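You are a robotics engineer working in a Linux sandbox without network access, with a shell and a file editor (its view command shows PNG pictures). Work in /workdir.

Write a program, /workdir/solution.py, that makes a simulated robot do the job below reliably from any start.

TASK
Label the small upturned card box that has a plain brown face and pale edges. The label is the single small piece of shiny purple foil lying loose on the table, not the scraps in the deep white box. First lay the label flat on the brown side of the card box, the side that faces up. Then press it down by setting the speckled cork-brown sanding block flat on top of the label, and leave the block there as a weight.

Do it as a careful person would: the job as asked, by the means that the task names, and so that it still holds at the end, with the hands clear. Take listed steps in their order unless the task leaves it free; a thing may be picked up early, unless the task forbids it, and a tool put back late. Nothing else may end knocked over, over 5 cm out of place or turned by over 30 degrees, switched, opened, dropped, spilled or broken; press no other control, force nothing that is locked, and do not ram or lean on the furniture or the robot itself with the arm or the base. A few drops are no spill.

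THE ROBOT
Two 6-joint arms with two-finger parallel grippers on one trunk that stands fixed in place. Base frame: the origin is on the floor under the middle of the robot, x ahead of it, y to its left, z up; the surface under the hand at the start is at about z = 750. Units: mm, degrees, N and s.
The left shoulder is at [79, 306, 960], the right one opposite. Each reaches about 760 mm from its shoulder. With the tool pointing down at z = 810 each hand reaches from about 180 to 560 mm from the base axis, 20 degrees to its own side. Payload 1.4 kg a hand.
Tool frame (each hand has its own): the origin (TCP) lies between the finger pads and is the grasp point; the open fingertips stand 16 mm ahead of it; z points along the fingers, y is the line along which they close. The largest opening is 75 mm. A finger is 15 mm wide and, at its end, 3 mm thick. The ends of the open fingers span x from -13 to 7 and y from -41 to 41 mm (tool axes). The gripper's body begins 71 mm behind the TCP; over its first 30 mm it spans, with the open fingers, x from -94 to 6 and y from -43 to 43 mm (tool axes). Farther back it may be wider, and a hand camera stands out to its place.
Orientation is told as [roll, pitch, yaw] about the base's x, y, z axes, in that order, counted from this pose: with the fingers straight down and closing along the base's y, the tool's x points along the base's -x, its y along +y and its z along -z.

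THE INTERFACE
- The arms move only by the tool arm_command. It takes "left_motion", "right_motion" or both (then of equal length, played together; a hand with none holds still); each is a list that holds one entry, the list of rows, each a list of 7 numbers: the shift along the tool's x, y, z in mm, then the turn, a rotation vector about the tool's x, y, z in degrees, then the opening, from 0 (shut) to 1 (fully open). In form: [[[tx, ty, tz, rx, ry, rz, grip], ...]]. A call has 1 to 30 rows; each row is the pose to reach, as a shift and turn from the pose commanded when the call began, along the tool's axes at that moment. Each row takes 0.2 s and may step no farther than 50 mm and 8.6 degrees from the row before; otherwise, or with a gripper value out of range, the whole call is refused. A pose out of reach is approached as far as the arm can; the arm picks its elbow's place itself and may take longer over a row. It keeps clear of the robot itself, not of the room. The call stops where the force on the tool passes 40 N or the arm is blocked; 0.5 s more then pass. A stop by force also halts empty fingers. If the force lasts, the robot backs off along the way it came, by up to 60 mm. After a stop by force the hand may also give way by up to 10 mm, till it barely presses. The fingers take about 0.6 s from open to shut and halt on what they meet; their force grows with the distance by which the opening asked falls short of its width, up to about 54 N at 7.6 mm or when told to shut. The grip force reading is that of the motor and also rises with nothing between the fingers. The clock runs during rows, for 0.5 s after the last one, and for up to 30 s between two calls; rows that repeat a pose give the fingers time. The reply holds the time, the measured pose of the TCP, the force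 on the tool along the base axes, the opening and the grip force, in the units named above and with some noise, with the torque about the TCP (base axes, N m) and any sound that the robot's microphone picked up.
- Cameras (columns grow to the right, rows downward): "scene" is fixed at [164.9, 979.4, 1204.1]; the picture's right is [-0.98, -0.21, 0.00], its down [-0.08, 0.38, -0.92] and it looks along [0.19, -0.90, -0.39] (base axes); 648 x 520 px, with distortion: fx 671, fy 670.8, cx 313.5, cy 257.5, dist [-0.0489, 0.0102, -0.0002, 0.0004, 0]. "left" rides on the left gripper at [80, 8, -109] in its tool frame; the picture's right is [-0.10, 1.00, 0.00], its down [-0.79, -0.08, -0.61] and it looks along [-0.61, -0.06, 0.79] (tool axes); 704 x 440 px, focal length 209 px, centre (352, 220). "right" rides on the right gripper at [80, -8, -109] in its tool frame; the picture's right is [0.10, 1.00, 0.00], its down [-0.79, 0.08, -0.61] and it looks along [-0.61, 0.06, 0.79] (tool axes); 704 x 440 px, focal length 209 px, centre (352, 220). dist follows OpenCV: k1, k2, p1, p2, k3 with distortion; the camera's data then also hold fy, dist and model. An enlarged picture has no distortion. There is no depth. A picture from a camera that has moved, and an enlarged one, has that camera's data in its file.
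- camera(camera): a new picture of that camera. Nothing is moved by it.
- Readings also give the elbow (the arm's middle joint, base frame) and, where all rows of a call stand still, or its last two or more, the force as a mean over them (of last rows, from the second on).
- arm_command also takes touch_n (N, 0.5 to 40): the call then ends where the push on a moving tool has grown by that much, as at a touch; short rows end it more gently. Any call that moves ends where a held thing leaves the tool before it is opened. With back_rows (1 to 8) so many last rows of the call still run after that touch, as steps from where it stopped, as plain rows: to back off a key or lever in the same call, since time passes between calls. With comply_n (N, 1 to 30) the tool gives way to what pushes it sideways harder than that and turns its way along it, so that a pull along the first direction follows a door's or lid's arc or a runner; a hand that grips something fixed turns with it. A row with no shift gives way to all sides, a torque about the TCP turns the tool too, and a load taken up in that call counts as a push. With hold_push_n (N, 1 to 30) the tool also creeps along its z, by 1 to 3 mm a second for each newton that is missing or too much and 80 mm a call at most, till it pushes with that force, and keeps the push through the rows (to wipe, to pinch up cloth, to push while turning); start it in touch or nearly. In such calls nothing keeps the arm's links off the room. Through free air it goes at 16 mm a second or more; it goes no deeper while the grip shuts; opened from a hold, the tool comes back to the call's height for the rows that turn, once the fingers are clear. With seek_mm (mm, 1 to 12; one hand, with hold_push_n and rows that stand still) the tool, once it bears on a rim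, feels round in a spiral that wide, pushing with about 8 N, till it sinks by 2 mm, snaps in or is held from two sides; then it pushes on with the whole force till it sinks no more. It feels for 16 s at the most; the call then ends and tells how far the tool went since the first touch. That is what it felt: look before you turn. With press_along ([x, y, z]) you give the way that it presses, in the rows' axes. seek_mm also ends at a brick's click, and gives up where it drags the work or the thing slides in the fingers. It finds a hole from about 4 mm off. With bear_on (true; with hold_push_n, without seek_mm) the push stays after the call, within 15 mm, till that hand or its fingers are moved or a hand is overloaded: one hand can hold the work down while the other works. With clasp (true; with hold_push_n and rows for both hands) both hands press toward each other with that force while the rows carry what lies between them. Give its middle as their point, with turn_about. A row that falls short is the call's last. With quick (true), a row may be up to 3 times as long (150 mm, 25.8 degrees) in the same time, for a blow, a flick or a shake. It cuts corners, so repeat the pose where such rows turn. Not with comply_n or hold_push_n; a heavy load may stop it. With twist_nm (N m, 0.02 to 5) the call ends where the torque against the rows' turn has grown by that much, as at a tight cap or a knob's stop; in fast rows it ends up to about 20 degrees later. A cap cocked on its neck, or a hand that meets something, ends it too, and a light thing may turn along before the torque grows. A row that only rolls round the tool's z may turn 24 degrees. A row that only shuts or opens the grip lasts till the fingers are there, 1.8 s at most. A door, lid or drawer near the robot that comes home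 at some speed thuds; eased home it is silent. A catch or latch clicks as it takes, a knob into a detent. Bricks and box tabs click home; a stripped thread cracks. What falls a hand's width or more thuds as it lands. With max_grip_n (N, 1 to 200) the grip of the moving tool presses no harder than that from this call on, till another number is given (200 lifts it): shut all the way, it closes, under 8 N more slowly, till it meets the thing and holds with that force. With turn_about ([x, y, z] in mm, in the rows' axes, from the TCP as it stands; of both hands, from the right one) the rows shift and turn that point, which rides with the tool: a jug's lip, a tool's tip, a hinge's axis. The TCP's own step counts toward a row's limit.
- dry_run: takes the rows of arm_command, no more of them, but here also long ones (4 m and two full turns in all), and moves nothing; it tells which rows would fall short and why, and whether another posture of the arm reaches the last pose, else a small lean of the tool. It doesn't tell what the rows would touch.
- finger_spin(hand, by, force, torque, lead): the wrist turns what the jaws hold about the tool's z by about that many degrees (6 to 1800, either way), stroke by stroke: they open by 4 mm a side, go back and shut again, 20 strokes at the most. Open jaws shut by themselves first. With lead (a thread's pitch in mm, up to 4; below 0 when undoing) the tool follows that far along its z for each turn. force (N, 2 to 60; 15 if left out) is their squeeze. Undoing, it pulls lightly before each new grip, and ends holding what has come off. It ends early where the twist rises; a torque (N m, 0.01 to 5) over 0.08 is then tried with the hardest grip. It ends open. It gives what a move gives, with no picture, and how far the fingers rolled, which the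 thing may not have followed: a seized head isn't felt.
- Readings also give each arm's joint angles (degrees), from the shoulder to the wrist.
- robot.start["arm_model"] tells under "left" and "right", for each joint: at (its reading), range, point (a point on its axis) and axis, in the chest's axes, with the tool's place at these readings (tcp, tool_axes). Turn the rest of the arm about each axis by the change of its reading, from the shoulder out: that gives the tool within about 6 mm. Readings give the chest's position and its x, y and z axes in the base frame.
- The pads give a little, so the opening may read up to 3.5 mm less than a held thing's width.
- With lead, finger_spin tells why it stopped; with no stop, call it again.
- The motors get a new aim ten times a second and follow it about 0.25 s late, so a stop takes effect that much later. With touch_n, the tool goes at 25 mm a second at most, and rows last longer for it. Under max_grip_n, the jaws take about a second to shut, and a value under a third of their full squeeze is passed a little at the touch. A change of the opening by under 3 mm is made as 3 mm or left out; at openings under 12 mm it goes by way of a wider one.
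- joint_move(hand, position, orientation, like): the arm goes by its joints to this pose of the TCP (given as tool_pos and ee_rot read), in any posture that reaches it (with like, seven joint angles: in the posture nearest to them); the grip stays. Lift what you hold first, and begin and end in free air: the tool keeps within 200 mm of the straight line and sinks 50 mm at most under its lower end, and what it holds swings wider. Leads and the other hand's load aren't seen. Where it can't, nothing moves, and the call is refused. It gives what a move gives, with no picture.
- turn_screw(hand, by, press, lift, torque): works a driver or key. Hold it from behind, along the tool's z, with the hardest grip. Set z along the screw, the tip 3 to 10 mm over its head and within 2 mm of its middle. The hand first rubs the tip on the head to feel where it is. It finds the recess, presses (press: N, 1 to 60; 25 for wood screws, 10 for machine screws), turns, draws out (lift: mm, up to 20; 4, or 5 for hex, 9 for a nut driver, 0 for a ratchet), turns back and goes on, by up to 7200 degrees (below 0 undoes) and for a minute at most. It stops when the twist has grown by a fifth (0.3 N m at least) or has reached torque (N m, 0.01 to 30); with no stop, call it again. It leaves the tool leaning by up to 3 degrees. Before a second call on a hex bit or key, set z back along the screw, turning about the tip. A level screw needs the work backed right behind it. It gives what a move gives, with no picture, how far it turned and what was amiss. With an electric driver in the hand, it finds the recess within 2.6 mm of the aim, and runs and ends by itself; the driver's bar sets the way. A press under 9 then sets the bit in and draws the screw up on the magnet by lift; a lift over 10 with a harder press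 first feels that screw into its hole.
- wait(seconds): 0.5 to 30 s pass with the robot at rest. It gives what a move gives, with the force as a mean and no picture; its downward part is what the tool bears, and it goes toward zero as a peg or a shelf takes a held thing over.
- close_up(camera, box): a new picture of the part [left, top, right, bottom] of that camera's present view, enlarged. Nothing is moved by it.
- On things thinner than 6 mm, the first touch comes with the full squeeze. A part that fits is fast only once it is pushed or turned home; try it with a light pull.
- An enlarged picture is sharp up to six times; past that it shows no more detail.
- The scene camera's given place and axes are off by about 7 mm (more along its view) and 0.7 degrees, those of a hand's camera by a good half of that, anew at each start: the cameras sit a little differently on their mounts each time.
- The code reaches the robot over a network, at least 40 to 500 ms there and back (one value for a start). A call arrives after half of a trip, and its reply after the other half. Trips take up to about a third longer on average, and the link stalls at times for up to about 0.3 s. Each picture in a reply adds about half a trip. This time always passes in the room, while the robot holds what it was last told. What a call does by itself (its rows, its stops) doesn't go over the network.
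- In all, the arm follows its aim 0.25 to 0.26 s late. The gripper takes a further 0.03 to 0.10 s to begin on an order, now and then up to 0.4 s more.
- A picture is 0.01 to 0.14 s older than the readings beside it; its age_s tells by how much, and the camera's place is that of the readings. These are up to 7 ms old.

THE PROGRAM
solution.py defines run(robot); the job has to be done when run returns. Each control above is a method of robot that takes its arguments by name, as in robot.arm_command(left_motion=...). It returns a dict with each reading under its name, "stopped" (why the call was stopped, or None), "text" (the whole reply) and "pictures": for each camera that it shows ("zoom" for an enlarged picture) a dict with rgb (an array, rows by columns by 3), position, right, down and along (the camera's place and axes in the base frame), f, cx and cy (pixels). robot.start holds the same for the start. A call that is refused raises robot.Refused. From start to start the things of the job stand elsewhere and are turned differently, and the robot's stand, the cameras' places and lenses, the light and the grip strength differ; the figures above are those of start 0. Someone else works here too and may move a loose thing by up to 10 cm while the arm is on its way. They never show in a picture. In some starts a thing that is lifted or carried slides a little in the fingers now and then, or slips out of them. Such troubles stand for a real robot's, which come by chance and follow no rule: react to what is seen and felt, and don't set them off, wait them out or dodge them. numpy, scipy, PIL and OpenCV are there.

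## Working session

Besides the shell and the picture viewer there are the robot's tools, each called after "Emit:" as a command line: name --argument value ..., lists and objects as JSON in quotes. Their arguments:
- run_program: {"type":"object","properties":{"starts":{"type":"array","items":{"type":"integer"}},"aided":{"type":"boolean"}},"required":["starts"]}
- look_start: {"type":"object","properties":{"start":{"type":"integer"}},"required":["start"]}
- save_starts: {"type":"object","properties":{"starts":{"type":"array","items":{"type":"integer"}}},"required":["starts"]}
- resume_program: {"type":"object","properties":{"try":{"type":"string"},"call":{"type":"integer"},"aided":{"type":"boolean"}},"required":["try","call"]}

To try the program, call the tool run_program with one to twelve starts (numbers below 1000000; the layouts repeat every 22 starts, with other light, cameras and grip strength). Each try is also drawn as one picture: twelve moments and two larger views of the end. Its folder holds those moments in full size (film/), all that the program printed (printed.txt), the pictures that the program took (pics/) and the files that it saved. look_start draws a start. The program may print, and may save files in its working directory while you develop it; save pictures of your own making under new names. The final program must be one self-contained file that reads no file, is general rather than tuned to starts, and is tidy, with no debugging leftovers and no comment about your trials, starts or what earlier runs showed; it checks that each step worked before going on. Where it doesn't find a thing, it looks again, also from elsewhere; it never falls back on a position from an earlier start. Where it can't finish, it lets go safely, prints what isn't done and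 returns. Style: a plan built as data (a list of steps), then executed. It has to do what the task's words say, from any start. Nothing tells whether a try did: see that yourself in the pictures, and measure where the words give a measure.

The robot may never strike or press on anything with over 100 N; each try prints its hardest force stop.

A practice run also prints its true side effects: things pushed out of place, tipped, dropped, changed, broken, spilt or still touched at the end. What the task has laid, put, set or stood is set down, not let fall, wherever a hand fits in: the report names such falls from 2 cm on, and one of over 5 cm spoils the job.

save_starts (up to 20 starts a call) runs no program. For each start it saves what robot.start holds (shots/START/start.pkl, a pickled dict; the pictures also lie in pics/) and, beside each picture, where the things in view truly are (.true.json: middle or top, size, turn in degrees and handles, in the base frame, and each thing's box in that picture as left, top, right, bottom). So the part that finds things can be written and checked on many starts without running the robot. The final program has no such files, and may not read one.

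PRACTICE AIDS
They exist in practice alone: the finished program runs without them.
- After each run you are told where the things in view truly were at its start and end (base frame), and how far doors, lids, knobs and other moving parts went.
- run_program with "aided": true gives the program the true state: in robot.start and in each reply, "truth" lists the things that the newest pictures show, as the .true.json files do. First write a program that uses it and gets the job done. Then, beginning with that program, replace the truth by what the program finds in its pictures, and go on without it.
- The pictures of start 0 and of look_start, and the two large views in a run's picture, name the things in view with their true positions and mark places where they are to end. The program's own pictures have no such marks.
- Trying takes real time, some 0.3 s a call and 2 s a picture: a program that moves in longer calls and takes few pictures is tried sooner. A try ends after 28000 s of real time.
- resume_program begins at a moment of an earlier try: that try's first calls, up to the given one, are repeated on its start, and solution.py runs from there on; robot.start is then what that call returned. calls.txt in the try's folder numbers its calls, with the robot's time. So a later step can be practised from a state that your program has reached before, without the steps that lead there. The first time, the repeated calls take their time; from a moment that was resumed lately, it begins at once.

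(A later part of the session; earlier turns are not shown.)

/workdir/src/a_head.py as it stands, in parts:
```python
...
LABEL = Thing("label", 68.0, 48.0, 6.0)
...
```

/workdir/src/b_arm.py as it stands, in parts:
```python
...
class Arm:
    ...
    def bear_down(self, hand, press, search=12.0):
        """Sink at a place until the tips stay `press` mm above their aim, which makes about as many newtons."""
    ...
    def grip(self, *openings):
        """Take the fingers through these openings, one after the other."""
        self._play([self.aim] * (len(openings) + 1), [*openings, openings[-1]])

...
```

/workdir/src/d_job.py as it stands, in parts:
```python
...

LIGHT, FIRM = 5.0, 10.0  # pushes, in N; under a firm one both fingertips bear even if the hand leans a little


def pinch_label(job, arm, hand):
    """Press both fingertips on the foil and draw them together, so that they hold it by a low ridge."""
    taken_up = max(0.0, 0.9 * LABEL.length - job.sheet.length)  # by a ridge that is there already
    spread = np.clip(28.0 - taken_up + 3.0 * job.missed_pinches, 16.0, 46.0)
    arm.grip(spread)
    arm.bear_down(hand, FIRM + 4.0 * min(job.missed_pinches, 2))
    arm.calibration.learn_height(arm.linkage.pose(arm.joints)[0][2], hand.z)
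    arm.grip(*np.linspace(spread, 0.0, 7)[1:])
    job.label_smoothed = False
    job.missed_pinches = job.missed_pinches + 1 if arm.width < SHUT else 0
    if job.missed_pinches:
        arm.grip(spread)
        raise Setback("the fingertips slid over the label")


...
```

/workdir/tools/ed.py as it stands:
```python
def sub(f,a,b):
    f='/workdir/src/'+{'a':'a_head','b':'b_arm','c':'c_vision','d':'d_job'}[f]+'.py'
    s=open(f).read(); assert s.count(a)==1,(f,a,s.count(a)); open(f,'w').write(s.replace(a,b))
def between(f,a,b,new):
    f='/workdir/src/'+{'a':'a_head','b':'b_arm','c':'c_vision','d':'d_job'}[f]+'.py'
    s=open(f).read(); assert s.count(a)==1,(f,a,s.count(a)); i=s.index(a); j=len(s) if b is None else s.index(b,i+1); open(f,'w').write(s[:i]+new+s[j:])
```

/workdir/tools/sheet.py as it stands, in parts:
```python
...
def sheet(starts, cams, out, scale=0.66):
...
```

```bash
cd /workdir && cat src/c_vision.py; cat tools/build.sh tools/sum.sh
```

```text
# ---------------------------------------------------------------- seeing

def grown(mask, radius):
    disc = cv2.getStructuringElement(cv2.MORPH_ELLIPSE, (2 * radius + 1, 2 * radius + 1))
    return cv2.dilate(mask.astype(np.uint8), disc) > 0


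def shrunk(mask, radius):
    return ~grown(~mask, radius)


def table_grid(cell):
    """Points all over the work area, as rows along x and columns along y."""
    return np.stack(np.meshgrid(*(np.arange(*span, cell) for span in WORK_AREA.T), indexing="ij"), axis=-1)


class View:
    """A picture of a hand's camera, sorted into colours, with the geometry to measure in it."""

    FINGERTIP = (6.5, 1.9, -0.5)  # the corner that the camera sees: tool x, y beyond the opening, z

    def __init__(self, arm, picture):
        self.arm, self.joints = arm, arm.joints
        self.focal, self.centre = picture["f"], np.array([picture["cx"], picture["cy"]])
        self.shape = picture["rgb"].shape[:2]
        rgb = cv2.GaussianBlur(picture["rgb"].astype(np.float32), (0, 0), 0.8) + 2
        rgb /= self._white(rgb)
        red, green, blue = np.log(rgb).transpose(2, 0, 1)
        self.brightness = rgb.max(axis=2)
        self.purple = (red - green > 0.3) & (blue - green > 0.3) & (self.brightness > 0.1)
        self.brown = ((red - blue > 0.45) & (red - green > 0.19) & (red - green < 0.52) & (green - blue > 0.12)
                      & (green - blue < 0.75) & (self.brightness > 0.3))
        self.pale = (np.abs(red - blue) < 0.45) & (self.brightness > 0.38) & ~self.purple
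        self.cloth = self.pale & (np.abs(red - blue) < 0.22) & (np.abs(red - green) < 0.12)
        self.dark = (self.brightness <= 0.38) & (np.abs(red - blue) < 0.45) & ~self.purple
        grain = cv2.medianBlur(cv2.cornerMinEigenVal(red, 7), 5)
        self.speckled = self.brown & (grain > 0.018 ** 2) & ~grown(self.purple, 7)
        self.hidden = self.dark.copy()
        if arm.load is None and arm.width > OPEN - 2:
            self._learn_mount()

    def hide(self, thing, place):
        """Leave out of account the part of the picture that a thing covers."""
        self.hidden |= grown(self.region(cuboid(thing, place)), 8)

    def _white(self, rgb):
        """Colour of the tablecloth, against which all other colours are judged."""
        samples = self.sample(rgb, table_grid(10.0), TABLE_Z).reshape(-1, 3)
        samples = samples[samples.min(axis=1) > 25]
        tint = np.log(samples[:, :2] / samples[:, 1:])
        samples = samples[(np.abs(tint - [-0.04, 0.0]) < 0.15).all(axis=1)]
        if len(samples) > 60:
            self.arm.white = np.median(samples[samples[:, 1] > 0.65 * np.percentile(samples[:, 1], 95)], axis=0)
        return np.percentile(rgb, 85, axis=(0, 1)) if self.arm.white is None else self.arm.white

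    def camera(self, bias=None):
        position, axes = self.arm.pose(self.joints, bias)
        return position + axes @ self.arm.calibration.mount, axes @ self.arm.calibration.camera_axes

    def project(self, points, bias=None):
        origin, axes = self.camera(bias)
        local = (np.asarray(points) - origin) @ axes
        return self.centre + self.focal * local[..., :2] / np.maximum(local[..., 2:], 1.0)

    def on_level(self, pixels, z):
        """Where the lines of sight through these pixels meet a level plane."""
        origin, axes = self.camera()
        rays = np.c_[(pixels - self.centre) / self.focal, np.ones(len(pixels))] @ axes.T
        return origin[:2] + rays[:, :2] * (z - origin[2]) / np.minimum(rays[:, 2:], -1e-3)

    def sample(self, image, grid, z):
        """The image as a map from above, of a level plane; 0 where the picture does not show it."""
        pixels = self.project(np.dstack([grid, np.full(grid.shape[:2], z)])).astype(np.float32)
        return cv2.remap(image.astype(np.float32), np.clip(pixels, -9, 9999), None, cv2.INTER_LINEAR)

    def region(self, points):
        """Mask of what a convex body with these corners covers."""
        mask = np.zeros(self.shape, np.uint8)
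        cv2.fillConvexPoly(mask, np.int32(np.round(np.clip(hull(self.project(points)), -9999, 9999))), 1)
        return mask > 0

    def _learn_mount(self):
        """Find how the camera sits on the hand from where it sees the two fingertips."""
        calibration, equations, values = self.arm.calibration, [], []
        right, down, along = calibration.camera_axes.T
        for side in (-1, 1):
            x, outward, z = self.FINGERTIP
            tip = np.array([x, side * (self.arm.width / 2 + outward), z]) - calibration.nominal_mount
            pixel = self._fingertip(self.centre + self.focal * np.array([tip @ right, tip @ down]) / (tip @ along))
            if pixel is None:
                return
            for axis, slope in zip((right, down), (pixel - self.centre) / self.focal):
                equations.append(axis - slope * along)
                values.append(equations[-1] @ tip)
        shift = np.linalg.lstsq(np.array(equations), np.array(values), rcond=None)[0]
        if np.linalg.norm(shift) < 15 and np.abs(np.array(equations) @ shift - values).max() < 0.8:
            calibration.mount_shifts.append(shift)

    def _fingertip(self, near, reach=26, zoom=4):
        """The point of the dark finger that rises into a window round `near`, if it stands out clearly."""
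        left, top = np.int32(near) - reach
        window = np.s_[top:top + 2 * reach, left:left + 2 * reach]
        light = cv2.resize(np.where(self.purple, 1.0, self.brightness)[window], None, fx=zoom, fy=zoom,
                           interpolation=cv2.INTER_CUBIC)
        level = 0.5 * (np.percentile(light[-8 * zoom:], 8) + np.percentile(light, 60))
        labels = cv2.connectedComponents((light < level).astype(np.uint8), connectivity=4)[1]
        rising = labels[-1][labels[-1] > 0]
        if level < 0.3 or not len(rising):
            return None
        rows, columns = np.nonzero(labels == np.bincount(rising).argmax())
        end, neck = columns[rows < rows.min() + 2 * zoom], columns[rows < rows.min() + 9 * zoom]
        if not 2 * zoom < rows.min() < (2 * reach - 10) * zoom or np.ptp(end) > 8 * zoom or np.ptp(neck) > 17 * zoom:
            return None
        return np.array([left, top]) + (np.array([end.mean(), rows.min() - 0.5]) + 0.5) / zoom - 0.5


def outline_points(thing, place):
    """Corners of the part of a thing that shows as one brown patch."""
    if thing is BOX:
        return rectangle(place, BOX.length - 2 * PALE_EDGE, BOX.width - 2 * PALE_EDGE, BOX.height)
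    return cuboid(thing, place)


def likely_places(view, thing, patch, z, count=5, cell=4.0):
    """Places where a map from above shows a patch of the size of the thing's top."""
    grid = table_grid(cell)
    votes = np.where(patch | view.purple & (thing is BOX), 1.0, -1.0)
    seen = view.sample(np.where(view.hidden, 0.0, votes), grid, z + thing.height)
    span = np.arange(-88.0, 89.0, cell)
    around = np.stack(np.meshgrid(span, span, indexing="ij"), axis=-1)
    yaws, scores = np.arange(0.0, 180.0, 7.5), []
    for yaw in yaws:
        out = (np.abs(offset_in(Place(0.0, yaw, z), around)) - [thing.length / 2, thing.width / 2]).max(axis=-1)
        inside, ring = out < -2, (out > 2) & (out < 14)
        kernel = inside / inside.sum() - 0.7 * ring / ring.sum()
        scores.append(cv2.filter2D(seen, -1, kernel, borderType=cv2.BORDER_CONSTANT))
    best, best_yaw = np.max(scores, axis=0), yaws[np.argmax(scores, axis=0)]
    for _ in range(count):
        index = np.unravel_index(best.argmax(), best.shape)
        if best[index] < 0.5:
            return
        yield Place(grid[index], best_yaw[index], z)
        best[np.linalg.norm(grid - grid[index], axis=-1) < 45] = 0


Fit = namedtuple("Fit", "place bias spread support doubt")


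def fit_outline(view, thing, patch, edge, guess):
    """Fit the thing's outline, and with it the hand's bias, to the edge of the patch found at `guess`.

    `support` is the share of the outline that lies on that edge, `doubt` the share in plain view that does not.
    """
    calibration = view.arm.calibration
    labels = cv2.connectedComponents(patch.astype(np.uint8), connectivity=4)[1]
    covered = np.bincount(labels[view.region(outline_points(thing, guess)) & patch], minlength=1)
    if covered.max() < 150:
        return None
    patch = np.isin(labels, np.flatnonzero(covered > 0.15 * covered.max()))
    contours = cv2.findContours(patch.astype(np.uint8), cv2.RETR_EXTERNAL, cv2.CHAIN_APPROX_NONE)[0]
    points = np.vstack(contours)[:, 0]
    points = points[edge[points[:, 1], points[:, 0]]].astype(float)
    origin, axes = view.camera()
    per_mm = view.focal / max(40.0, ([*guess.xy, guess.z + thing.height] - origin) @ axes[:, 2])

    def outline(state):
        return hull(view.project(outline_points(thing, Place(state[:2], state[2], guess.z)), state[3:]))

    def misfit(state, chosen):
        return beyond(outline(state), chosen).max(axis=1) + 0.45

    start = np.r_[guess.xy, guess.yaw, calibration.bias]
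    prior = np.diag([30.0 ** -2, 30.0 ** -2, 20.0 ** -2, 0, 0, 0])
    play = np.diag([3.0, 3.0, 15.0]) ** 2 if thing is view.arm.load else calibration.DRIFT  # a held thing may slide
    prior[3:, 3:] = np.linalg.inv(calibration.spread + play)
    state, noise = start.copy(), 0.35 if thing is BOX else 1.2 if guess.z == TABLE_Z else 3.5
    for gate in (14, 11, 8, 6, 4, 3, 2, 1.5, 1.5):
        gate = max(gate * per_mm, 2.0, 1.5 * noise)
        chosen = points[np.abs(misfit(state, points)) < gate]
        if len(chosen) < 30:
            return None
        errors = misfit(state, chosen)
        slopes = np.column_stack([(misfit(state + 0.01 * unit, chosen) - errors) / 0.01 for unit in np.eye(6)])
        weights = 16 / (len(chosen) * max(noise, gate / 6) ** 2) / (1 + (3 * errors / gate) ** 2)
        information = slopes.T @ (weights[:, None] * slopes) + prior
        state = state - np.linalg.solve(information, slopes.T @ (weights * errors) + prior @ (state - start))

    place, corners = Place(state[:2], state[2], guess.z), outline(state)
    if np.abs(corners).max() > 3000:
        return None
    rim = np.vstack([np.linspace(a, b, int(distance(a, b) / 2) + 2)
                     for a, b in zip(corners, np.roll(corners, -1, axis=0))])
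    on_edge = np.linalg.norm(rim[:, None] - chosen, axis=-1).min(axis=1) < 2 + noise + 0.5 * per_mm
    pixels = np.clip(np.int32(np.round(rim)), 0, np.subtract(view.shape[::-1], 1))
    in_view = ~blind_spots(view)[pixels[:, 1], pixels[:, 0]]
    inside = np.zeros(view.shape, np.uint8)
    cv2.fillConvexPoly(inside, np.int32(corners), 1)
    inside = shrunk(inside > 0, 3) & ~grown(view.hidden | view.purple, 3)
    if not inside.any() or thing is BLOCK and view.speckled[inside].mean() < 0.2:
        return None
    unfilled = 1 - patch[inside].mean()
    return Fit(place, state[3:], np.linalg.inv(information)[3:, 3:], on_edge.mean(),
               max((in_view & ~on_edge).mean(), unfilled))


def blind_spots(view):
    """Where an outline cannot be judged: beside what is hidden or purple, and at the picture's border."""
    blind = grown(view.hidden | view.purple, 3)
    blind[:3] = blind[-3:] = blind[:, :3] = blind[:, -3:] = True
    return blind


def fit_solid(view, thing, z, expected=None):
    """The best fit of the box or the block, or None. Where it is expected, a smaller part of its outline will do."""
    if z > TABLE_Z:  # only its speckle tells the block from the brown face under it
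        patch, edge = shrunk(grown(view.speckled, 2), 2), ~blind_spots(view)
    else:
        patch, edge = view.brown, grown(view.pale, 3) & ~blind_spots(view)
    patch = grown(shrunk(patch & ~view.hidden, 1), 1)
    fit = expected and expected.z == z and fit_outline(view, thing, patch, edge, expected)
    if fit and fit.support > 0.3 and fit.doubt < 0.25 * fit.support:
        return fit
    fits = [fit_outline(view, thing, patch, edge, guess) for guess in likely_places(view, thing, patch, z)]
    fits = [fit for fit in fits if fit and fit.support > 0.6 and fit.doubt < 0.25]
    return max(fits, key=lambda fit: fit.support - fit.doubt, default=None)


def find_solid(view, thing, expected=None):
    """The place of the box or the block on the table, or None. The hand's calibration learns from it."""
    fit = fit_solid(view, thing, TABLE_Z, expected)
    if fit is None:
        return None
    calibration, hand_xy = view.arm.calibration, view.arm.pose(view.joints)[0][:2]
    calibration.bias, calibration.spread = fit.bias, fit.spread
    twist = calibration.twist
    if fit.support > 0.6:
        calibration.learn_twist(thing, hand_xy, fit.place)
    twist = calibration.twist - twist
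    return Place(hand_xy + spin(twist)[:2, :2] @ (fit.place.xy - hand_xy), fit.place.yaw + twist, fit.place.z)


def lies_on(box, xy, margin=0.0):
    return bool((np.abs(offset_in(box, xy)) < [BOX.length / 2 - margin, BOX.width / 2 - margin]).all())


def find_block_on(view, box, expected=None):
    """The place of the block if it stands on the box, or None."""
    if (view.speckled & ~view.hidden & view.region(outline_points(BOX, box))).sum() < 400:
        return None
    fit = fit_solid(view, BLOCK, BOX_TOP, expected)
    return fit.place if fit and lies_on(box, fit.place.xy) else None


Sheet = namedtuple("Sheet", "place length width outline openness")  # openness: the share of its area that it covers


def purple_patches(view):
    """Outlines of the purple patches that lie by themselves in full view; scraps among other foils do not."""
    purple = view.purple & ~view.hidden
    count, labels = cv2.connectedComponents(grown(purple, 3).astype(np.uint8))
    at_border = np.r_[labels[0], labels[-1], labels[:, 0], labels[:, -1]]
    for index in np.setdiff1d(np.flatnonzero(np.bincount(labels[purple], minlength=count) >= 30), at_border):
        patch = (labels == index) & purple
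        ring = grown(patch, 9) & ~grown(patch, 4) & ~view.hidden & ~purple
        if ring.any() and (view.pale | view.brown)[ring].mean() > 0.8:
            yield hull(np.argwhere(patch)[:, ::-1]).astype(float)


def sheet_on(view, pixels, z):
    """The sheet that has this outline in the picture, if it lies at the height z."""
    outline = hull(view.on_level(pixels, z + LABEL.height)).astype(np.float32)
    middle, sides, yaw = cv2.minAreaRect(outline)
    place = Place(np.array(middle), yaw + (90 if sides[1] > sides[0] else 0), z)
    return Sheet(place, max(sides), min(sides), outline, cv2.contourArea(outline) / (LABEL.length * LABEL.width))


def find_label(view, box, expected=None):
    """The purple sheet on the box or on the table, or None. Folds of the cloth may part it into several patches."""
    patches, sheets = list(purple_patches(view)), []
    for pixels in patches:
        z = BOX_TOP if box and lies_on(box, sheet_on(view, pixels, BOX_TOP).place.xy) else TABLE_Z
        for other in patches:
            if sheet_on(view, np.vstack([pixels, other]), z).length < 1.2 * LABEL.length:
                pixels = np.vstack([pixels, other])
        sheet = sheet_on(view, pixels, z)
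        in_area = (np.clip(sheet.place.xy, *WORK_AREA) == sheet.place.xy).all()
        if in_area and sheet.width > 0.35 * LABEL.width and 0.5 < sheet.length / LABEL.length < 1.5:
            sheets.append(sheet)
    sheet = max(sheets, key=lambda sheet: sheet.openness, default=None)
    if sheet and expected and sheet.length < 0.85 * LABEL.length:  # so creased that either side may be the long one
        if abs(wrap(sheet.place.yaw - expected.yaw, 180)) > 45:
            return sheet._replace(place=moved(sheet.place, (0.0, 0.0), 90.0), length=sheet.width, width=sheet.length)
    return sheet


def foil_beside(view, block, cell=2.0):
    """The place of the foil that shows round the block on the box, or None if there is next to none."""
    grid = table_grid(cell)
    foil = grid[(view.sample(view.purple, grid, BOX_TOP) > 0.5) & (np.linalg.norm(grid - block.xy, axis=-1) < 130)]
    return block._replace(xy=foil.mean(axis=0)) if len(foil) * cell ** 2 > 0.1 * LABEL.length * LABEL.width else None


def label_hold(view):
    """How the label lies between the fingertips, or None if it is not there."""
    arm = view.arm
    hand = arm.place
    near = view.region(cuboid(LABEL._replace(length=90.0, width=100.0), moved(hand, (0.0, 0.0), 90.0)))
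    pixels = np.argwhere(view.purple & near)[:, ::-1]
    if arm.width < SHUT or len(pixels) < 100:
        return None
    extent = offset_in(hand, sheet_on(view, hull(pixels).astype(float), hand.z).outline)
    return arm.hold._replace(offset=(extent.min(axis=0) + extent.max(axis=0)) / 2)


def block_hold(view):
    """How the block lies in the fingers, or None if they are empty."""
    arm = view.arm
    if abs(arm.width - (BLOCK.width - 2)) > 5:
        return None
    expected = held_place(arm.place, arm.hold)
    fit = fit_solid(view, BLOCK, expected.z, expected)
    if fit is None or distance(fit.place.xy, expected.xy) > 30:
        return arm.hold
    slid = fit.bias[2] - arm.calibration.bias[2]
    return arm.hold._replace(offset=(offset_in(arm.place, fit.place.xy)[0], 0.0), below=arm.hold.below + slid)


#!/bin/sh
cd /workdir
cat src/a_head.py src/b_arm.py src/c_vision.py src/d_job.py > solution.py
[ "$1" = dev ] && cat tools/dev.py $2 >> solution.py
python3 -m py_compile solution.py && wc -l solution.py
for d in "$@"; do echo "--- $d"; grep -E "####|Trace|Error" $d/dev.txt | sed -E 's/^ *[0-9]+ +[0-9.]+ #+//' ; done
```

```bash
cd /workdir && PYTHONPATH=tools python3 - <<'E'
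from ed import *
sub('d','''    taken_up = max(0.0, 0.9 * LABEL.length - job.sheet.length)  # by a ridge that is there already
    spread = np.clip(28.0 - taken_up + 3.0 * job.missed_pinches, 16.0, 46.0)
    arm.grip(spread)
    arm.bear_down(hand, FIRM + 4.0 * min(job.missed_pinches, 2))
''','''    press, spread = PINCHES[min(job.missed_pinches, len(PINCHES) - 1)]
    spread = max(16.0, spread - max(0.0, 0.9 * LABEL.length - job.sheet.length))  # less if it has a ridge already
    arm.grip(spread)
    arm.bear_down(hand, press)
''')
sub('d','''leans a little

''','''leans a little
PINCHES = [(6.0, 28.0), (11.0, 28.0), (15.0, 28.0), (15.0, 32.0), (18.0, 38.0)]  # push and spread, gentlest first

''')
E
sh tools/build.sh dev; sed -n '/^LIGHT/,/^def spread/p' src/d_job.py; cat tools/dev.py
```

```text
1242 solution.py
LIGHT, FIRM = 5.0, 10.0  # pushes, in N; under a firm one both fingertips bear even if the hand leans a little
PINCHES = [(6.0, 28.0), (11.0, 28.0), (15.0, 28.0), (15.0, 32.0), (18.0, 38.0)]  # push and spread, gentlest first


def pinch_label(job, arm, hand):
    """Press both fingertips on the foil and draw them together, so that they hold it by a low ridge."""
    press, spread = PINCHES[min(job.missed_pinches, len(PINCHES) - 1)]
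    spread = max(16.0, spread - max(0.0, 0.9 * LABEL.length - job.sheet.length))  # less if it has a ridge already
    arm.grip(spread)
    arm.bear_down(hand, press)
    arm.calibration.learn_height(arm.linkage.pose(arm.joints)[0][2], hand.z)
    arm.grip(*np.linspace(spread, 0.0, 7)[1:])
    job.label_smoothed = False
    job.missed_pinches = job.missed_pinches + 1 if arm.width < SHUT else 0
    if job.missed_pinches:
        arm.grip(spread)
        raise Setback("the fingertips slid over the label")


def spread_label(arm, hand):


# ================= DEV WRAPPER =================
import pickle, time, traceback
np.set_printoptions(precision=1, suppress=True, linewidth=220, sign=' ')
_L = open('dev.txt', 'w'); _LOG = []; _VIEWS = []; _S = dict(truth={}, t=0, n=0)
def _p(*a):
    print('%3d %5.1f' % (_S['n'], _S['t']), *a, file=_L, flush=True)
def _lyaw(t):
    c = np.array(t['own_corners']); return bearing((c[2] - c[1] + c[3] - c[0])[:2])
def _truth(o):
    for t in o.get('truth') or []:
        if t['name'] == 'offcut of foil' and t['centre'][2] > 900 and t['centre'][0] > 380 and t['centre'][1] < -100: continue
        for k, th in (('offcut of foil', LABEL), ('upturned card box', BOX), ('sanding block', BLOCK)):
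            if t['name'] == k: _S['truth'][th] = t
def _tr(th):
    t = _S['truth'].get(th)
    if not t: return ''
    if th is LABEL:
        c = t.get('own_corners') or t.get('corners') or []
        c = np.array(c); y = bearing((c[2] - c[1] + c[3] - c[0])[:2])
        return 'foil%s L%.0f/%.0f W%.0f/%.0f y%.0f z%s o%.2f' % ([int(q) for q in t['centre']], distance(c[0,:2],c[3,:2]), distance(c[1,:2],c[2,:2]), distance(c[0,:2],c[1,:2]), distance(c[2,:2],c[3,:2]), y, [int(q) for q in c[:,2] - c[:,2].min()], t.get('lies_open'))
    return '%s%s y%s ft%s' % (th.name[:4], t['centre'], t.get('yaw'), t.get('foot_top_z'))
class _Robot:
    def __init__(s, r): s.r = r; s.start = r.start; s.Refused = r.Refused; _truth(r.start); _LOG.append(dict(r.start))
    def __getattr__(s, n):
        def f(**k):
            o = getattr(s.r, n)(**k); _S['n'] += 1; _S['t'] = o.get('t', _S['t']); _truth(o); _S['last'] = o
            _LOG.append({**o, 'call': (n, k)}); return o
        return f
def _wrap(cls, name, after):
    f = getattr(cls, name) if not isinstance(cls, dict) else cls[name]
    def g(*a, **k):
        r = f(*a, **k); after(r, *a, **k); return r
    if isinstance(cls, dict): cls[name] = g
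    else: setattr(cls, name, g)
def _F(a): return np.array(_S['last'][a.side + '_ft_force'])
_wrap(Arm, 'move', lambda r, a, p, yaw=None, pace=36, **o: _p(a.side[0], 'move' + (' TOUCH %s ' % r + str(_S['last']['stopped'])[:150] + _tr(LABEL) if o else ''), np.array(p, float), 'y%.0f p%.0f v%d' % (a.yaw, a.pitch, pace), 'err', a.position - p, 'dy%.1f' % (0 if yaw is None else wrap(a.yaw - yaw)), 'F', _F(a), 'w%.1f' % a.width, _tr(a.load) if a.load else ''))
_wrap(Arm, 'grip', lambda r, a, *o: _p(a.side[0], 'grip', o[-1], 'w', a.width, 'F', _F(a)[2], a.position, _tr(LABEL), _tr(BLOCK)))
_wrap(Calibration, 'learn_height', lambda r, c, a, b: _p('   learn_height', c.bias))
_wrap(Arm, '_play', lambda r, a, aims, o: len(aims) == 1 and _p('    step z%.1f' % a.position[2], 'F', _F(a), _tr(BLOCK), _tr(LABEL)[:20]))
_wrap(Job, 'withdraw', lambda r, j, a, t: _p('####   withdrawn', _tr(t)))
def _note(r, job, view):
    a = view.arm; c = a.calibration; s = ''
    for th, pl in r.items():
        t = _S['truth'].get(th)
        s += ' %s' % th.name[:4] + (str(np.r_[pl.xy - t['centre'][:2], wrap(pl.yaw - (_lyaw(t) if th is LABEL else t['yaw']) - (90 if th is BOX else 0), 180)]) if t else '@' + str(np.r_[pl.xy, pl.yaw])) + ('^' if pl.z > 760 else '')
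    _p(a.side[0], 'LOOK', s, 'len%.0f o%.2f' % (job.sheet.length, job.sheet.openness) if LABEL in r else '', '| b', c.bias, 'sd', np.sqrt(np.diag(c.spread)), 'tw%.1f' % c.twist, 'm', c.mount - c.nominal_mount, len(c.mount_shifts), ('hold %s %.1f' % (np.array(a.hold.offset), a.hold.below)) if a.hold else '')
_wrap(Job, 'note', _note)
_vi = View.__init__
def _vinit(v, arm, pic):
    import copy
    c = arm.calibration
    _VIEWS.append(dict(n=_S['n'], side=arm.side, pic=pic, joints=arm.joints.copy(), width=arm.width, pitch=arm.pitch, load=arm.load and arm.load.name, hold=arm.hold and tuple(arm.hold), white=arm.white,
                       cal={k: copy.deepcopy(x) for k, x in c.__dict__.items() if k != 'sightings'}, truth={k.name: x for k, x in _S['truth'].items()},
                       places={k.name: tuple(x) for k, x in _S['job'].places.items()} if 'job' in _S else {}))
    _vi(v, arm, pic)
View.__init__ = _vinit
_ji = Job.__init__
def _jinit(j, r):
    _ji(j, r); _S['job'] = j
Job.__init__ = _jinit
def _step(s):
    def act(job, *a):
        _p('=====', s.name)
        try:
            s.action(job, *a)
            if s.name[:3] in ('pic', 'lay', 'set', 'smo'): _p('####', s.name[:4], _tr(LABEL), _tr(BLOCK) if s.name[:3] == 'set' else '')
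        except Exception as e:
            _p('####!!!!!', s.name, repr(e), _tr(LABEL)); raise
    return s._replace(action=act)
PLAN[:] = [_step(s) for s in PLAN]
_run = run
def run(robot):
    try: _run(_Robot(robot))
    except Exception: traceback.print_exc(); _p(traceback.format_exc())
    finally:
        _p('#### END', 't%.0f' % _S['t'], _tr(LABEL), _tr(BOX), _tr(BLOCK))
        pickle.dump(dict(start={k: v for k, v in _LOG[0].items()}, views=_VIEWS, log=[{k: v for k, v in o.items() if k != 'pictures'} for o in _LOG]), open('dev.pkl', 'wb'))
```

Emit:
run_program --starts '[30,44,48,56,58,62]' --aided true

```text
start 30: the program ran to its end; ended at 229 s after 135 calls; force stops 0; side effects: none; picture: runs/032_start30/film.png
truly, at the start (base frame, mm): offcut of foil middle [425.0, 205.0, 754.0], its own corners [[383.0, 211.0, 761.0], [406.0, 169.0, 754.0], [467.0, 200.0, 756.0], [442.0, 241.0, 760.0]], 100% lying open; upturned card box middle [437.0, 332.0, 784.0], turned -3.0 degrees; sanding block middle [432.0, 104.0, 765.0], turned 85.0 degrees; free end of the tape middle [383.0, -178.0, 828.0], slid to 0.0 (shut 0.0, open 45.0); wooden box middle [419.0, 630.0, 846.0], turned 159.0 degrees; swivel lid middle [598.0, 343.0, 780.0], turned to 128.7 degrees (shut 0.0, open 135.0); swivel lid middle [423.0, 646.0, 851.0], turned to -0.0 degrees (shut 0.0, open 135.0); tape roll middle [467.0, -176.0, 808.0], turned to 0.0 degrees (shut 0.0, open 360.0); red tape dispenser middle [455.0, -176.0, 798.0], turned -89.0 degrees; swivel lid middle [356.0, 662.0, 810.0], turned to -0.0 degrees (shut 0.0, open 135.0); wooden pot middle [598.0, 278.0, 761.0], turned -80.0 degrees; wooden box middle [600.0, 255.0, 763.0], turned -86.0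 degrees; wooden pot middle [540.0, 188.0, 758.0], turned -50.0 degrees; wooden box middle [357.0, 678.0, 809.0], turned 169.0 degrees; wooden box middle [460.0, 677.0, 823.0], turned -70.0 degrees; swivel lid middle [547.0, 656.0, 866.0], turned to -0.0 degrees (shut 0.0, open 135.0)
truly, at the end (base frame, mm): upturned card box middle [437.0, 332.0, 784.0], turned -3.0 degrees; sanding block middle [437.0, 317.0, 834.0], turned 111.0 degrees; free end of the tape middle [383.0, -178.0, 828.0], slid to 0.0 (shut 0.0, open 45.0); red gift box lid middle [436.0, -366.0, 783.0], turned -93.0 degrees; small patterned box middle [432.0, -247.0, 758.0], turned -92.0 degrees; tape roll middle [467.0, -176.0, 808.0], turned to 0.0 degrees (shut 0.0, open 360.0); red tape dispenser middle [455.0, -176.0, 798.0], turned -89.0 degrees; lattice lid middle [465.0, -569.0, 784.0], turned to -0.0 degrees (shut 0.0, open 100.0); lattice incense box middle [465.0, -568.0, 765.0], turned -5.0 degrees; wooden pot middle [540.0, 188.0, 758.0], turned -50.0 degrees; swivel lid middle [598.0, 343.0, 780.0], turned to 128.7 degrees (shut 0.0, open 135.0); wooden pot middle [598.0, 278.0, 761.0], turned -80.0 degrees; wooden box middle [600.0, 255.0, 763.0], turned -86.0 degrees; ribbon reel middle [633.0, -268.0, 774.0], turned -90.0 degrees; ribbon reel middle [638.0, -361.0, 774.0], turned -70.0 degrees
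truly, parts that move: free end of the tape slides from 0 (shut) to 45 (open) mm: 0 at the start, 0 to 0 on the way, 0 at the end; swivel lid turns from 0 (shut) to 135 (open) degrees: 128.7 at the start, 128.7 to 128.7 on the way, 128.7 at the end; swivel lid turns from 0 (shut) to 135 (open) degrees: -0 at the start, -0 to -0 on the way, -0 at the end; tape roll turns from 0 (shut) to 360 (open) degrees: 0 at the start, 0 to 0 on the way, 0 at the end; swivel lid turns from 0 (shut) to 135 (open) degrees: -0 at the start, -0 to -0 on the way, -0 at the end; swivel lid turns from 0 (shut) to 135 (open) degrees: -0 at the start, -0 to -0 on the way, -0 at the end; swivel lid turns from 0 (shut) to 135 (open) degrees: 128.7 at the start, 128.7 to 128.7 on the way, 128.7 at the end; lattice lid turns from 0 (shut) to 100 (open) degrees: -0 at the start, -0 to -0 on the way, -0 at the end
pick up the block: the sanding block has gone from under the hand
Done: the label lies on the box, under the sanding block.

start 44: the program ran to its end; ended at 208 s after 112 calls; force stops 0; side effects: none; picture: runs/032_start44/film.png
truly, at the start (base frame, mm): offcut of foil middle [325.0, 205.0, 754.0], its own corners [[283.0, 211.0, 761.0], [306.0, 169.0, 754.0], [367.0, 200.0, 756.0], [342.0, 241.0, 760.0]], 100% lying open; upturned card box middle [425.0, 447.0, 784.0], turned -60.0 degrees; sanding block middle [284.0, 40.0, 765.0], turned -77.0 degrees; free end of the tape middle [283.0, -178.0, 828.0], slid to 0.0 (shut 0.0, open 45.0); tape roll middle [367.0, -176.0, 808.0], turned to 0.0 degrees (shut 0.0, open 360.0); swivel lid middle [498.0, 343.0, 780.0], turned to 128.7 degrees (shut 0.0, open 135.0); wooden pot middle [440.0, 188.0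, 758.0], turned -50.0 degrees; red tape dispenser middle [355.0, -176.0, 798.0], turned -89.0 degrees; wooden pot middle [498.0, 278.0, 761.0], turned -80.0 degrees; wooden box middle [500.0, 255.0, 763.0], turned -86.0 degrees; wooden pot lid middle [557.0, 12.0, 782.0], turned -108.0 degrees; wooden box middle [319.0, 630.0, 846.0], turned 159.0 degrees; wooden pot middle [555.0, -9.0, 779.0], turned -115.0 degrees; wooden pot middle [549.0, 16.0, 762.0], turned 8.0 degrees; wooden pot middle [549.0, -19.0, 762.0], turned -61.0 degrees; wooden pot lid middle [553.0, -42.0, 774.0], turned -87.0 degrees
truly, at the end (base frame, mm): upturned card box middle [425.0, 447.0, 784.0], turned -60.0 degrees; sanding block middle [417.0, 440.0, 834.0], turned 13.0 degrees; red gift box lid middle [336.0, -366.0, 783.0], turned -93.0 degrees; free end of the tape middle [283.0, -178.0, 828.0], slid to 0.0 (shut 0.0, open 45.0); small patterned box middle [332.0, -247.0, 758.0], turned -92.0 degrees; tape roll middle [367.0, -176.0, 808.0], turned to 0.0 degrees (shut 0.0, open 360.0); offcut of foil middle [511.0, -316.0, 933.0], its own corners [[472.0, -277.0, 920.0], [499.0, -371.0, 932.0], [552.0, -355.0, 946.0], [526.0, -263.0, 927.0]], 100% lying open; ball of spoilt foil middle [499.0, -256.0, 910.0], turned 98.0 degrees; red tape dispenser middle [355.0, -176.0, 798.0], turned -89.0 degrees; ball of spoilt foil middle [548.0, -243.0, 910.0], turned 51.0 degrees; swivel lid middle [498.0, 343.0, 780.0], turned to 128.7 degrees (shut 0.0, open 135.0); wooden pot middle [440.0, 188.0, 758.0], turned -50.0 degrees; wooden box middle [319.0, 630.0, 846.0], turned 159.0 degrees; lattice lid middle [365.0, -568.0, 784.0], turned to -0.0 degrees (shut 0.0, open 100.0); wooden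 pot middle [498.0, 278.0, 761.0], turned -80.0 degrees; wooden box middle [500.0, 255.0, 763.0], turned -86.0 degrees
truly, parts that move: free end of the tape slides from 0 (shut) to 45 (open) mm: 0 at the start, 0 to 0 on the way, 0 at the end; tape roll turns from 0 (shut) to 360 (open) degrees: 0 at the start, 0 to 0 on the way, 0 at the end; swivel lid turns from 0 (shut) to 135 (open) degrees: 128.7 at the start, 128.7 to 128.7 on the way, 128.7 at the end; swivel lid turns from 0 (shut) to 135 (open) degrees: 128.7 at the start, 128.7 to 128.7 on the way, 128.7 at the end; swivel lid turns from 0 (shut) to 135 (open) degrees: -0 at the start, -0 to -0 on the way, -0 at the end; swivel lid turns from 0 (shut) to 135 (open) degrees: 0 at the start, 0 to 0 on the way, 0 at the end; swivel lid turns from 0 (shut) to 135 (open) degrees: -0 at the start, -0 to -0 on the way, -0 at the end; swivel lid turns from 0 (shut) to 135 (open) degrees: -0 at the start, -0 to -0 on the way, -0 at the end
Done: the label lies on the box, under the sanding block.

start 48: the program ran to its end; ended at 241 s after 124 calls; force stops 0; side effects: none; picture: runs/032_start48/film.png
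truly, at the start (base frame, mm): offcut of foil middle [325.0, 5.0, 754.0], its own corners [[283.0, 11.0, 761.0], [306.0, -31.0, 754.0], [367.0, 0.0, 756.0], [342.0, 41.0, 760.0]], 100% lying open; upturned card box middle [363.0, 238.0, 784.0], turned 142.0 degrees; sanding block middle [276.0, -87.0, 765.0], turned -80.0 degrees; wooden pot middle [440.0, -12.0, 758.0], turned -50.0 degrees; swivel lid middle [497.0, 143.0, 780.0], turned to 128.7 degrees (shut 0.0, open 135.0); free end of the tape middle [283.0, -378.0, 828.0], slid to 0.0 (shut 0.0, open 45.0); wooden pot middle [498.0, 78.0, 761.0], turned -80.0 degrees; wooden box middle [319.0, 430.0, 846.0], turned 159.0 degrees; wooden box middle [500.0, 55.0, 763.0], turned -86.0 degrees; wooden pot lid middle [557.0, -188.0, 782.0], turned -108.0 degrees; tape roll middle [367.0, -376.0, 808.0], turned to 0.0 degrees (shut 0.0, open 360.0); swivel lid middle [323.0, 446.0, 851.0], turned to -0.0 degrees (shut 0.0, open 135.0); red tape dispenser middle [355.0, -376.0, 798.0], turned -89.0 degrees; wooden pot middle [586.0, -200.0, 783.0], turned 123.0 degrees; wooden pot middle [552.0, -277.0, 780.0], turned -95.0 degrees; swivel lid middle [447.0, 456.0, 866.0], turned to -0.0 degrees (shut 0.0, open 135.0)
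truly, at the end (base frame, mm): upturned card box middle [363.0, 238.0, 784.0], turned 142.0 degrees; sanding block middle [352.0, 240.0, 834.0], turned 31.0 degrees; free end of the tape middle [283.0, -378.0, 828.0], slid to 0.0 (shut 0.0, open 45.0); wooden box middle [319.0, 430.0, 846.0], turned 159.0 degrees; swivel lid middle [323.0, 446.0, 851.0], turned to -0.0 degrees (shut 0.0, open 135.0); swivel lid middle [256.0, 462.0, 810.0], turned to -0.0 degrees (shut 0.0, open 135.0); tape roll middle [367.0, -376.0, 808.0], turned to 0.0 degrees (shut 0.0, open 360.0); wooden box middle [257.0, 478.0, 809.0], turned 169.0 degrees; swivel lid middle [258.0, 496.0, 809.0], turned to 0.0 degrees (shut 0.0, open 135.0); wooden box middle [360.0, 477.0, 823.0], turned -70.0 degrees; red tape dispenser middle [355.0, -376.0, 798.0], turned -89.0 degrees; swivel lid middle [290.0, 521.0, 827.0], turned to -0.0 degrees (shut 0.0, open 135.0); wooden box middle [259.0, 512.0, 809.0], turned 173.0 degrees; wooden box middle [306.0, 523.0, 827.0], turned -82.0 degrees; swivel lid middle [311.0, 564.0, 881.0], turned to 0.0 degrees (shut 0.0, open 135.0); swivel lid middle [447.0, 456.0, 866.0], turned to -0.0 degrees (shut 0.0, open 135.0)
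truly, parts that move: swivel lid turns from 0 (shut) to 135 (open) degrees: 128.7 at the start, 128.7 to 128.7 on the way, 128.7 at the end; free end of the tape slides from 0 (shut) to 45 (open) mm: 0 at the start, 0 to 0 on the way, 0 at the end; tape roll turns from 0 (shut) to 360 (open) degrees: 0 at the start, 0 to 0 on the way, 0 at the end; swivel lid turns from 0 (shut) to 135 (open) degrees: -0 at the start, -0 to -0 on the way, -0 at the end; swivel lid turns from 0 (shut) to 135 (open) degrees: -0 at the start, -0 to -0 on the way, -0 at the end; swivel lid turns from 0 (shut) to 135 (open) degrees: 128.7 at the start, 128.7 to 128.7 on the way, 128.7 at the end; swivel lid turns from 0 (shut) to 135 (open) degrees: 0 at the start, 0 to 0 on the way, 0 at the end; swivel lid turns from 0 (shut) to 135 (open) degrees: 0 at the start, 0 to 0 on the way, 0 at the end
Done: the label lies on the box, under the sanding block.

start 56: the program ran to its end; ended at 250 s after 137 calls; force stops 0; side effects: none; picture: runs/032_start56/film.png
truly, at the start (base frame, mm): offcut of foil middle [275.0, 55.0, 754.0], its own corners [[233.0, 61.0, 761.0], [256.0, 19.0, 754.0], [317.0, 50.0, 756.0], [292.0, 91.0, 760.0]], 100% lying open; upturned card box middle [264.0, 207.0, 784.0], turned 153.0 degrees; sanding block middle [400.0, -86.0, 765.0], turned 89.0 degrees; wooden pot middle [390.0, 38.0, 758.0], turned -50.0 degrees; swivel lid middle [447.0, 193.0, 780.0], turned to 128.7 degrees (shut 0.0, open 135.0); wooden pot middle [448.0, 128.0, 761.0], turned -80.0 degrees; wooden box middle [269.0, 480.0, 846.0], turned 159.0 degrees; wooden box middle [450.0, 105.0, 763.0], turned -86.0 degrees; swivel lid middle [273.0, 496.0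, 851.0], turned to -0.0 degrees (shut 0.0, open 135.0); wooden pot lid middle [507.0, -138.0, 782.0], turned -108.0 degrees; swivel lid middle [397.0, 506.0, 866.0], turned to -0.0 degrees (shut 0.0, open 135.0); wooden pot middle [499.0, -134.0, 762.0], turned 8.0 degrees; wooden pot middle [505.0, -159.0, 779.0], turned -115.0 degrees; free end of the tape middle [233.0, -328.0, 828.0], slid to 0.0 (shut 0.0, open 45.0); wooden box middle [397.0, 506.0, 849.0], turned -157.0 degrees; tape roll middle [317.0, -326.0, 808.0], turned to 0.0 degrees (shut 0.0, open 360.0)
truly, at the end (base frame, mm): upturned card box middle [264.0, 207.0, 784.0], turned 153.0 degrees; sanding block middle [266.0, 209.0, 834.0], turned -130.0 degrees; free end of the tape middle [233.0, -328.0, 828.0], slid to 0.0 (shut 0.0, open 45.0); tape roll middle [317.0, -326.0, 808.0], turned to 0.0 degrees (shut 0.0, open 360.0); wooden box middle [269.0, 480.0, 846.0], turned 159.0 degrees; swivel lid middle [273.0, 496.0, 851.0], turned to -0.0 degrees (shut 0.0, open 135.0); ball of spoilt foil middle [449.0, -406.0, 910.0], turned 98.0 degrees; red tape dispenser middle [305.0, -326.0, 798.0], turned -89.0 degrees; small patterned box middle [282.0, -397.0, 758.0], turned -92.0 degrees; swivel lid middle [397.0, 506.0, 866.0], turned to -0.0 degrees (shut 0.0, open 135.0); swivel lid middle [206.0, 512.0, 810.0], turned to -0.0 degrees (shut 0.0, open 135.0); wooden box middle [310.0, 527.0, 823.0], turned -70.0 degrees; wooden box middle [397.0, 506.0, 849.0], turned -157.0 degrees; ball of spoilt foil middle [498.0, -393.0, 910.0], turned 51.0 degrees; wooden box middle [207.0, 528.0, 809.0], turned 169.0 degrees; swivel lid middle [208.0, 546.0, 809.0], turned to 0.0 degrees (shut 0.0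, open 135.0)
truly, parts that move: swivel lid turns from 0 (shut) to 135 (open) degrees: 128.7 at the start, 128.7 to 128.7 on the way, 128.7 at the end; swivel lid turns from 0 (shut) to 135 (open) degrees: -0 at the start, -0 to -0 on the way, -0 at the end; swivel lid turns from 0 (shut) to 135 (open) degrees: -0 at the start, -0 to -0 on the way, -0 at the end; free end of the tape slides from 0 (shut) to 45 (open) mm: 0 at the start, 0 to 0 on the way, 0 at the end; tape roll turns from 0 (shut) to 360 (open) degrees: 0 at the start, 0 to 0 on the way, 0 at the end; swivel lid turns from 0 (shut) to 135 (open) degrees: 0 at the start, 0 to 0 on the way, 0 at the end; swivel lid turns from 0 (shut) to 135 (open) degrees: 0 at the start, 0 to 0 on the way, 0 at the end; swivel lid turns from 0 (shut) to 135 (open) degrees: 128.7 at the start, 128.7 to 128.7 on the way, 128.7 at the end
pick up the block: the sanding block has gone from under the hand
Done: the label lies on the box, under the sanding block.

start 58: the program ran to its end; ended at 108 s after 64 calls; force stops 0; side effects: none; picture: runs/032_start58/film.png
truly, at the start (base frame, mm): offcut of foil middle [375.0, 155.0, 754.0], its own corners [[333.0, 161.0, 761.0], [356.0, 119.0, 754.0], [417.0, 150.0, 756.0], [392.0, 191.0, 760.0]], 100% lying open; upturned card box middle [335.0, 264.0, 784.0], turned 93.0 degrees; sanding block middle [349.0, -8.0, 765.0], turned -86.0 degrees; free end of the tape middle [333.0, -228.0, 828.0], slid to 0.0 (shut 0.0, open 45.0); tape roll middle [417.0, -226.0, 808.0], turned to 0.0 degrees (shut 0.0, open 360.0); wooden pot middle [490.0, 138.0, 758.0], turned -50.0 degrees; red tape dispenser middle [405.0, -226.0, 798.0], turned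 -88.0 degrees; wooden box middle [369.0, 580.0, 846.0], turned 159.0 degrees; swivel lid middle [373.0, 596.0, 851.0], turned to -0.0 degrees (shut 0.0, open 135.0); swivel lid middle [547.0, 293.0, 780.0], turned to 128.7 degrees (shut 0.0, open 135.0); swivel lid middle [306.0, 612.0, 810.0], turned to -0.0 degrees (shut 0.0, open 135.0); wooden pot middle [548.0, 228.0, 761.0], turned -80.0 degrees; wooden box middle [550.0, 205.0, 763.0], turned -86.0 degrees; wooden box middle [307.0, 628.0, 809.0], turned 169.0 degrees; small patterned box middle [382.0, -297.0, 758.0], turned -92.0 degrees; swivel lid middle [308.0, 646.0, 809.0], turned to 0.0 degrees (shut 0.0, open 135.0)
truly, at the end (base frame, mm): upturned card box middle [335.0, 264.0, 784.0], turned 93.0 degrees; sanding block middle [337.0, 267.0, 834.0], turned 5.0 degrees; free end of the tape middle [333.0, -228.0, 828.0], slid to 0.0 (shut 0.0, open 45.0); red gift box lid middle [386.0, -416.0, 783.0], turned -93.0 degrees; tape roll middle [417.0, -226.0, 808.0], turned to 0.0 degrees (shut 0.0, open 360.0); small patterned box middle [382.0, -297.0, 758.0], turned -92.0 degrees; red tape dispenser middle [405.0, -226.0, 798.0], turned -88.0 degrees; wooden box middle [369.0, 580.0, 846.0], turned 159.0 degrees; swivel lid middle [373.0, 596.0, 851.0], turned to -0.0 degrees (shut 0.0, open 135.0); swivel lid middle [547.0, 293.0, 780.0], turned to 128.7 degrees (shut 0.0, open 135.0); swivel lid middle [497.0, 606.0, 866.0], turned to -0.0 degrees (shut 0.0, open 135.0); wooden box middle [497.0, 606.0, 849.0], turned -157.0 degrees; wooden pot middle [490.0, 138.0, 758.0], turned -50.0 degrees; lattice lid middle [415.0, -618.0, 784.0], turned to -0.0 degrees (shut 0.0, open 100.0); wooden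 pot middle [548.0, 228.0, 761.0], turned -80.0 degrees; ribbon reel middle [583.0, -318.0, 774.0], turned -90.0 degrees
truly, parts that move: free end of the tape slides from 0 (shut) to 45 (open) mm: 0 at the start, 0 to 0 on the way, 0 at the end; tape roll turns from 0 (shut) to 360 (open) degrees: 0 at the start, 0 to 0 on the way, 0 at the end; swivel lid turns from 0 (shut) to 135 (open) degrees: -0 at the start, -0 to -0 on the way, -0 at the end; swivel lid turns from 0 (shut) to 135 (open) degrees: 128.7 at the start, 128.7 to 128.7 on the way, 128.7 at the end; swivel lid turns from 0 (shut) to 135 (open) degrees: -0 at the start, -0 to -0 on the way, -0 at the end; swivel lid turns from 0 (shut) to 135 (open) degrees: 0 at the start, 0 to 0 on the way, 0 at the end; swivel lid turns from 0 (shut) to 135 (open) degrees: -0 at the start, -0 to 128.7 on the way, -0 at the end; swivel lid turns from 0 (shut) to 135 (open) degrees: -0 at the start, -0 to -0 on the way, -0 at the end
Done: the label lies on the box, under the sanding block.

start 62: the program ran to its end; ended at 191 s after 106 calls; force stops 0; side effects: none; picture: runs/032_start62/film.png
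truly, at the start (base frame, mm): offcut of foil middle [325.0, 205.0, 754.0], its own corners [[283.0, 211.0, 761.0], [306.0, 169.0, 754.0], [367.0, 200.0, 756.0], [342.0, 241.0, 760.0]], 100% lying open; upturned card box middle [379.0, 444.0, 784.0], turned -35.0 degrees; sanding block middle [382.0, 64.0, 765.0], turned 40.0 degrees; free end of the tape middle [283.0, -178.0, 828.0], slid to 0.0 (shut 0.0, open 45.0); tape roll middle [367.0, -176.0, 808.0], turned to 0.0 degrees (shut 0.0, open 360.0); red tape dispenser middle [355.0, -176.0, 798.0], turned -89.0 degrees; wooden pot middle [440.0, 188.0, 758.0], turned -50.0 degrees; swivel lid middle [498.0, 343.0, 780.0], turned to 128.7 degrees (shut 0.0, open 135.0); wooden box middle [319.0, 630.0, 846.0], turned 159.0 degrees; wooden pot middle [498.0, 278.0, 761.0], turned -80.0 degrees; wooden pot lid middle [557.0, 12.0, 782.0], turned -108.0 degrees; wooden pot middle [555.0, -9.0, 779.0], turned -115.0 degrees; swivel lid middle [323.0, 646.0, 851.0], turned to -0.0 degrees (shut 0.0, open 135.0); wooden box middle [500.0, 255.0, 763.0], turned -86.0 degrees; wooden pot middle [549.0, 16.0, 762.0], turned 8.0 degrees; wooden pot lid middle [553.0, -42.0, 774.0], turned -87.0 degrees
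truly, at the end (base frame, mm): upturned card box middle [379.0, 445.0, 784.0], turned -35.0 degrees; sanding block middle [375.0, 446.0, 834.0], turned 51.0 degrees; red gift box lid middle [336.0, -366.0, 783.0], turned -93.0 degrees; free end of the tape middle [283.0, -178.0, 828.0], slid to 0.0 (shut 0.0, open 45.0); small patterned box middle [332.0, -247.0, 758.0], turned -92.0 degrees; offcut of foil middle [511.0, -316.0, 933.0], its own corners [[472.0, -277.0, 920.0], [499.0, -371.0, 932.0], [552.0, -355.0, 946.0], [526.0, -263.0, 927.0]], 100% lying open; tape roll middle [367.0, -176.0, 808.0], turned to 0.0 degrees (shut 0.0, open 360.0); ball of spoilt foil middle [499.0, -256.0, 910.0], turned 98.0 degrees; red tape dispenser middle [355.0, -176.0, 798.0], turned -89.0 degrees; ball of spoilt foil middle [548.0, -243.0, 910.0], turned 51.0 degrees; swivel lid middle [498.0, 343.0, 780.0], turned to 128.7 degrees (shut 0.0, open 135.0); wooden box middle [319.0, 630.0, 846.0], turned 159.0 degrees; lattice lid middle [365.0, -568.0, 784.0], turned to -0.0 degrees (shut 0.0, open 100.0); wooden pot middle [440.0, 188.0, 758.0], turned -50.0 degrees; wooden pot middle [498.0, 278.0, 761.0], turned -80.0 degrees; swivel lid middle [323.0, 646.0, 851.0], turned to -0.0 degrees (shut 0.0, open 135.0)
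truly, parts that move: free end of the tape slides from 0 (shut) to 45 (open) mm: 0 at the start, 0 to 0 on the way, 0 at the end; tape roll turns from 0 (shut) to 360 (open) degrees: 0 at the start, 0 to 0 on the way, 0 at the end; swivel lid turns from 0 (shut) to 135 (open) degrees: 128.7 at the start, 128.7 to 128.7 on the way, 128.7 at the end; swivel lid turns from 0 (shut) to 135 (open) degrees: -0 at the start, -0 to -0 on the way, -0 at the end; swivel lid turns from 0 (shut) to 135 (open) degrees: 128.7 at the start, 128.7 to 128.7 on the way, 128.7 at the end; swivel lid turns from 0 (shut) to 135 (open) degrees: -0 at the start, -0 to -0 on the way, -0 at the end; swivel lid turns from 0 (shut) to 135 (open) degrees: 0 at the start, 0 to 0 on the way, 0 at the end; swivel lid turns from 0 (shut) to 135 (open) degrees: -0 at the start, -0 to -0 on the way, -0 at the end
pick up the block: the sanding block has gone from under the hand
Done: the label lies on the box, under the sanding block.
```

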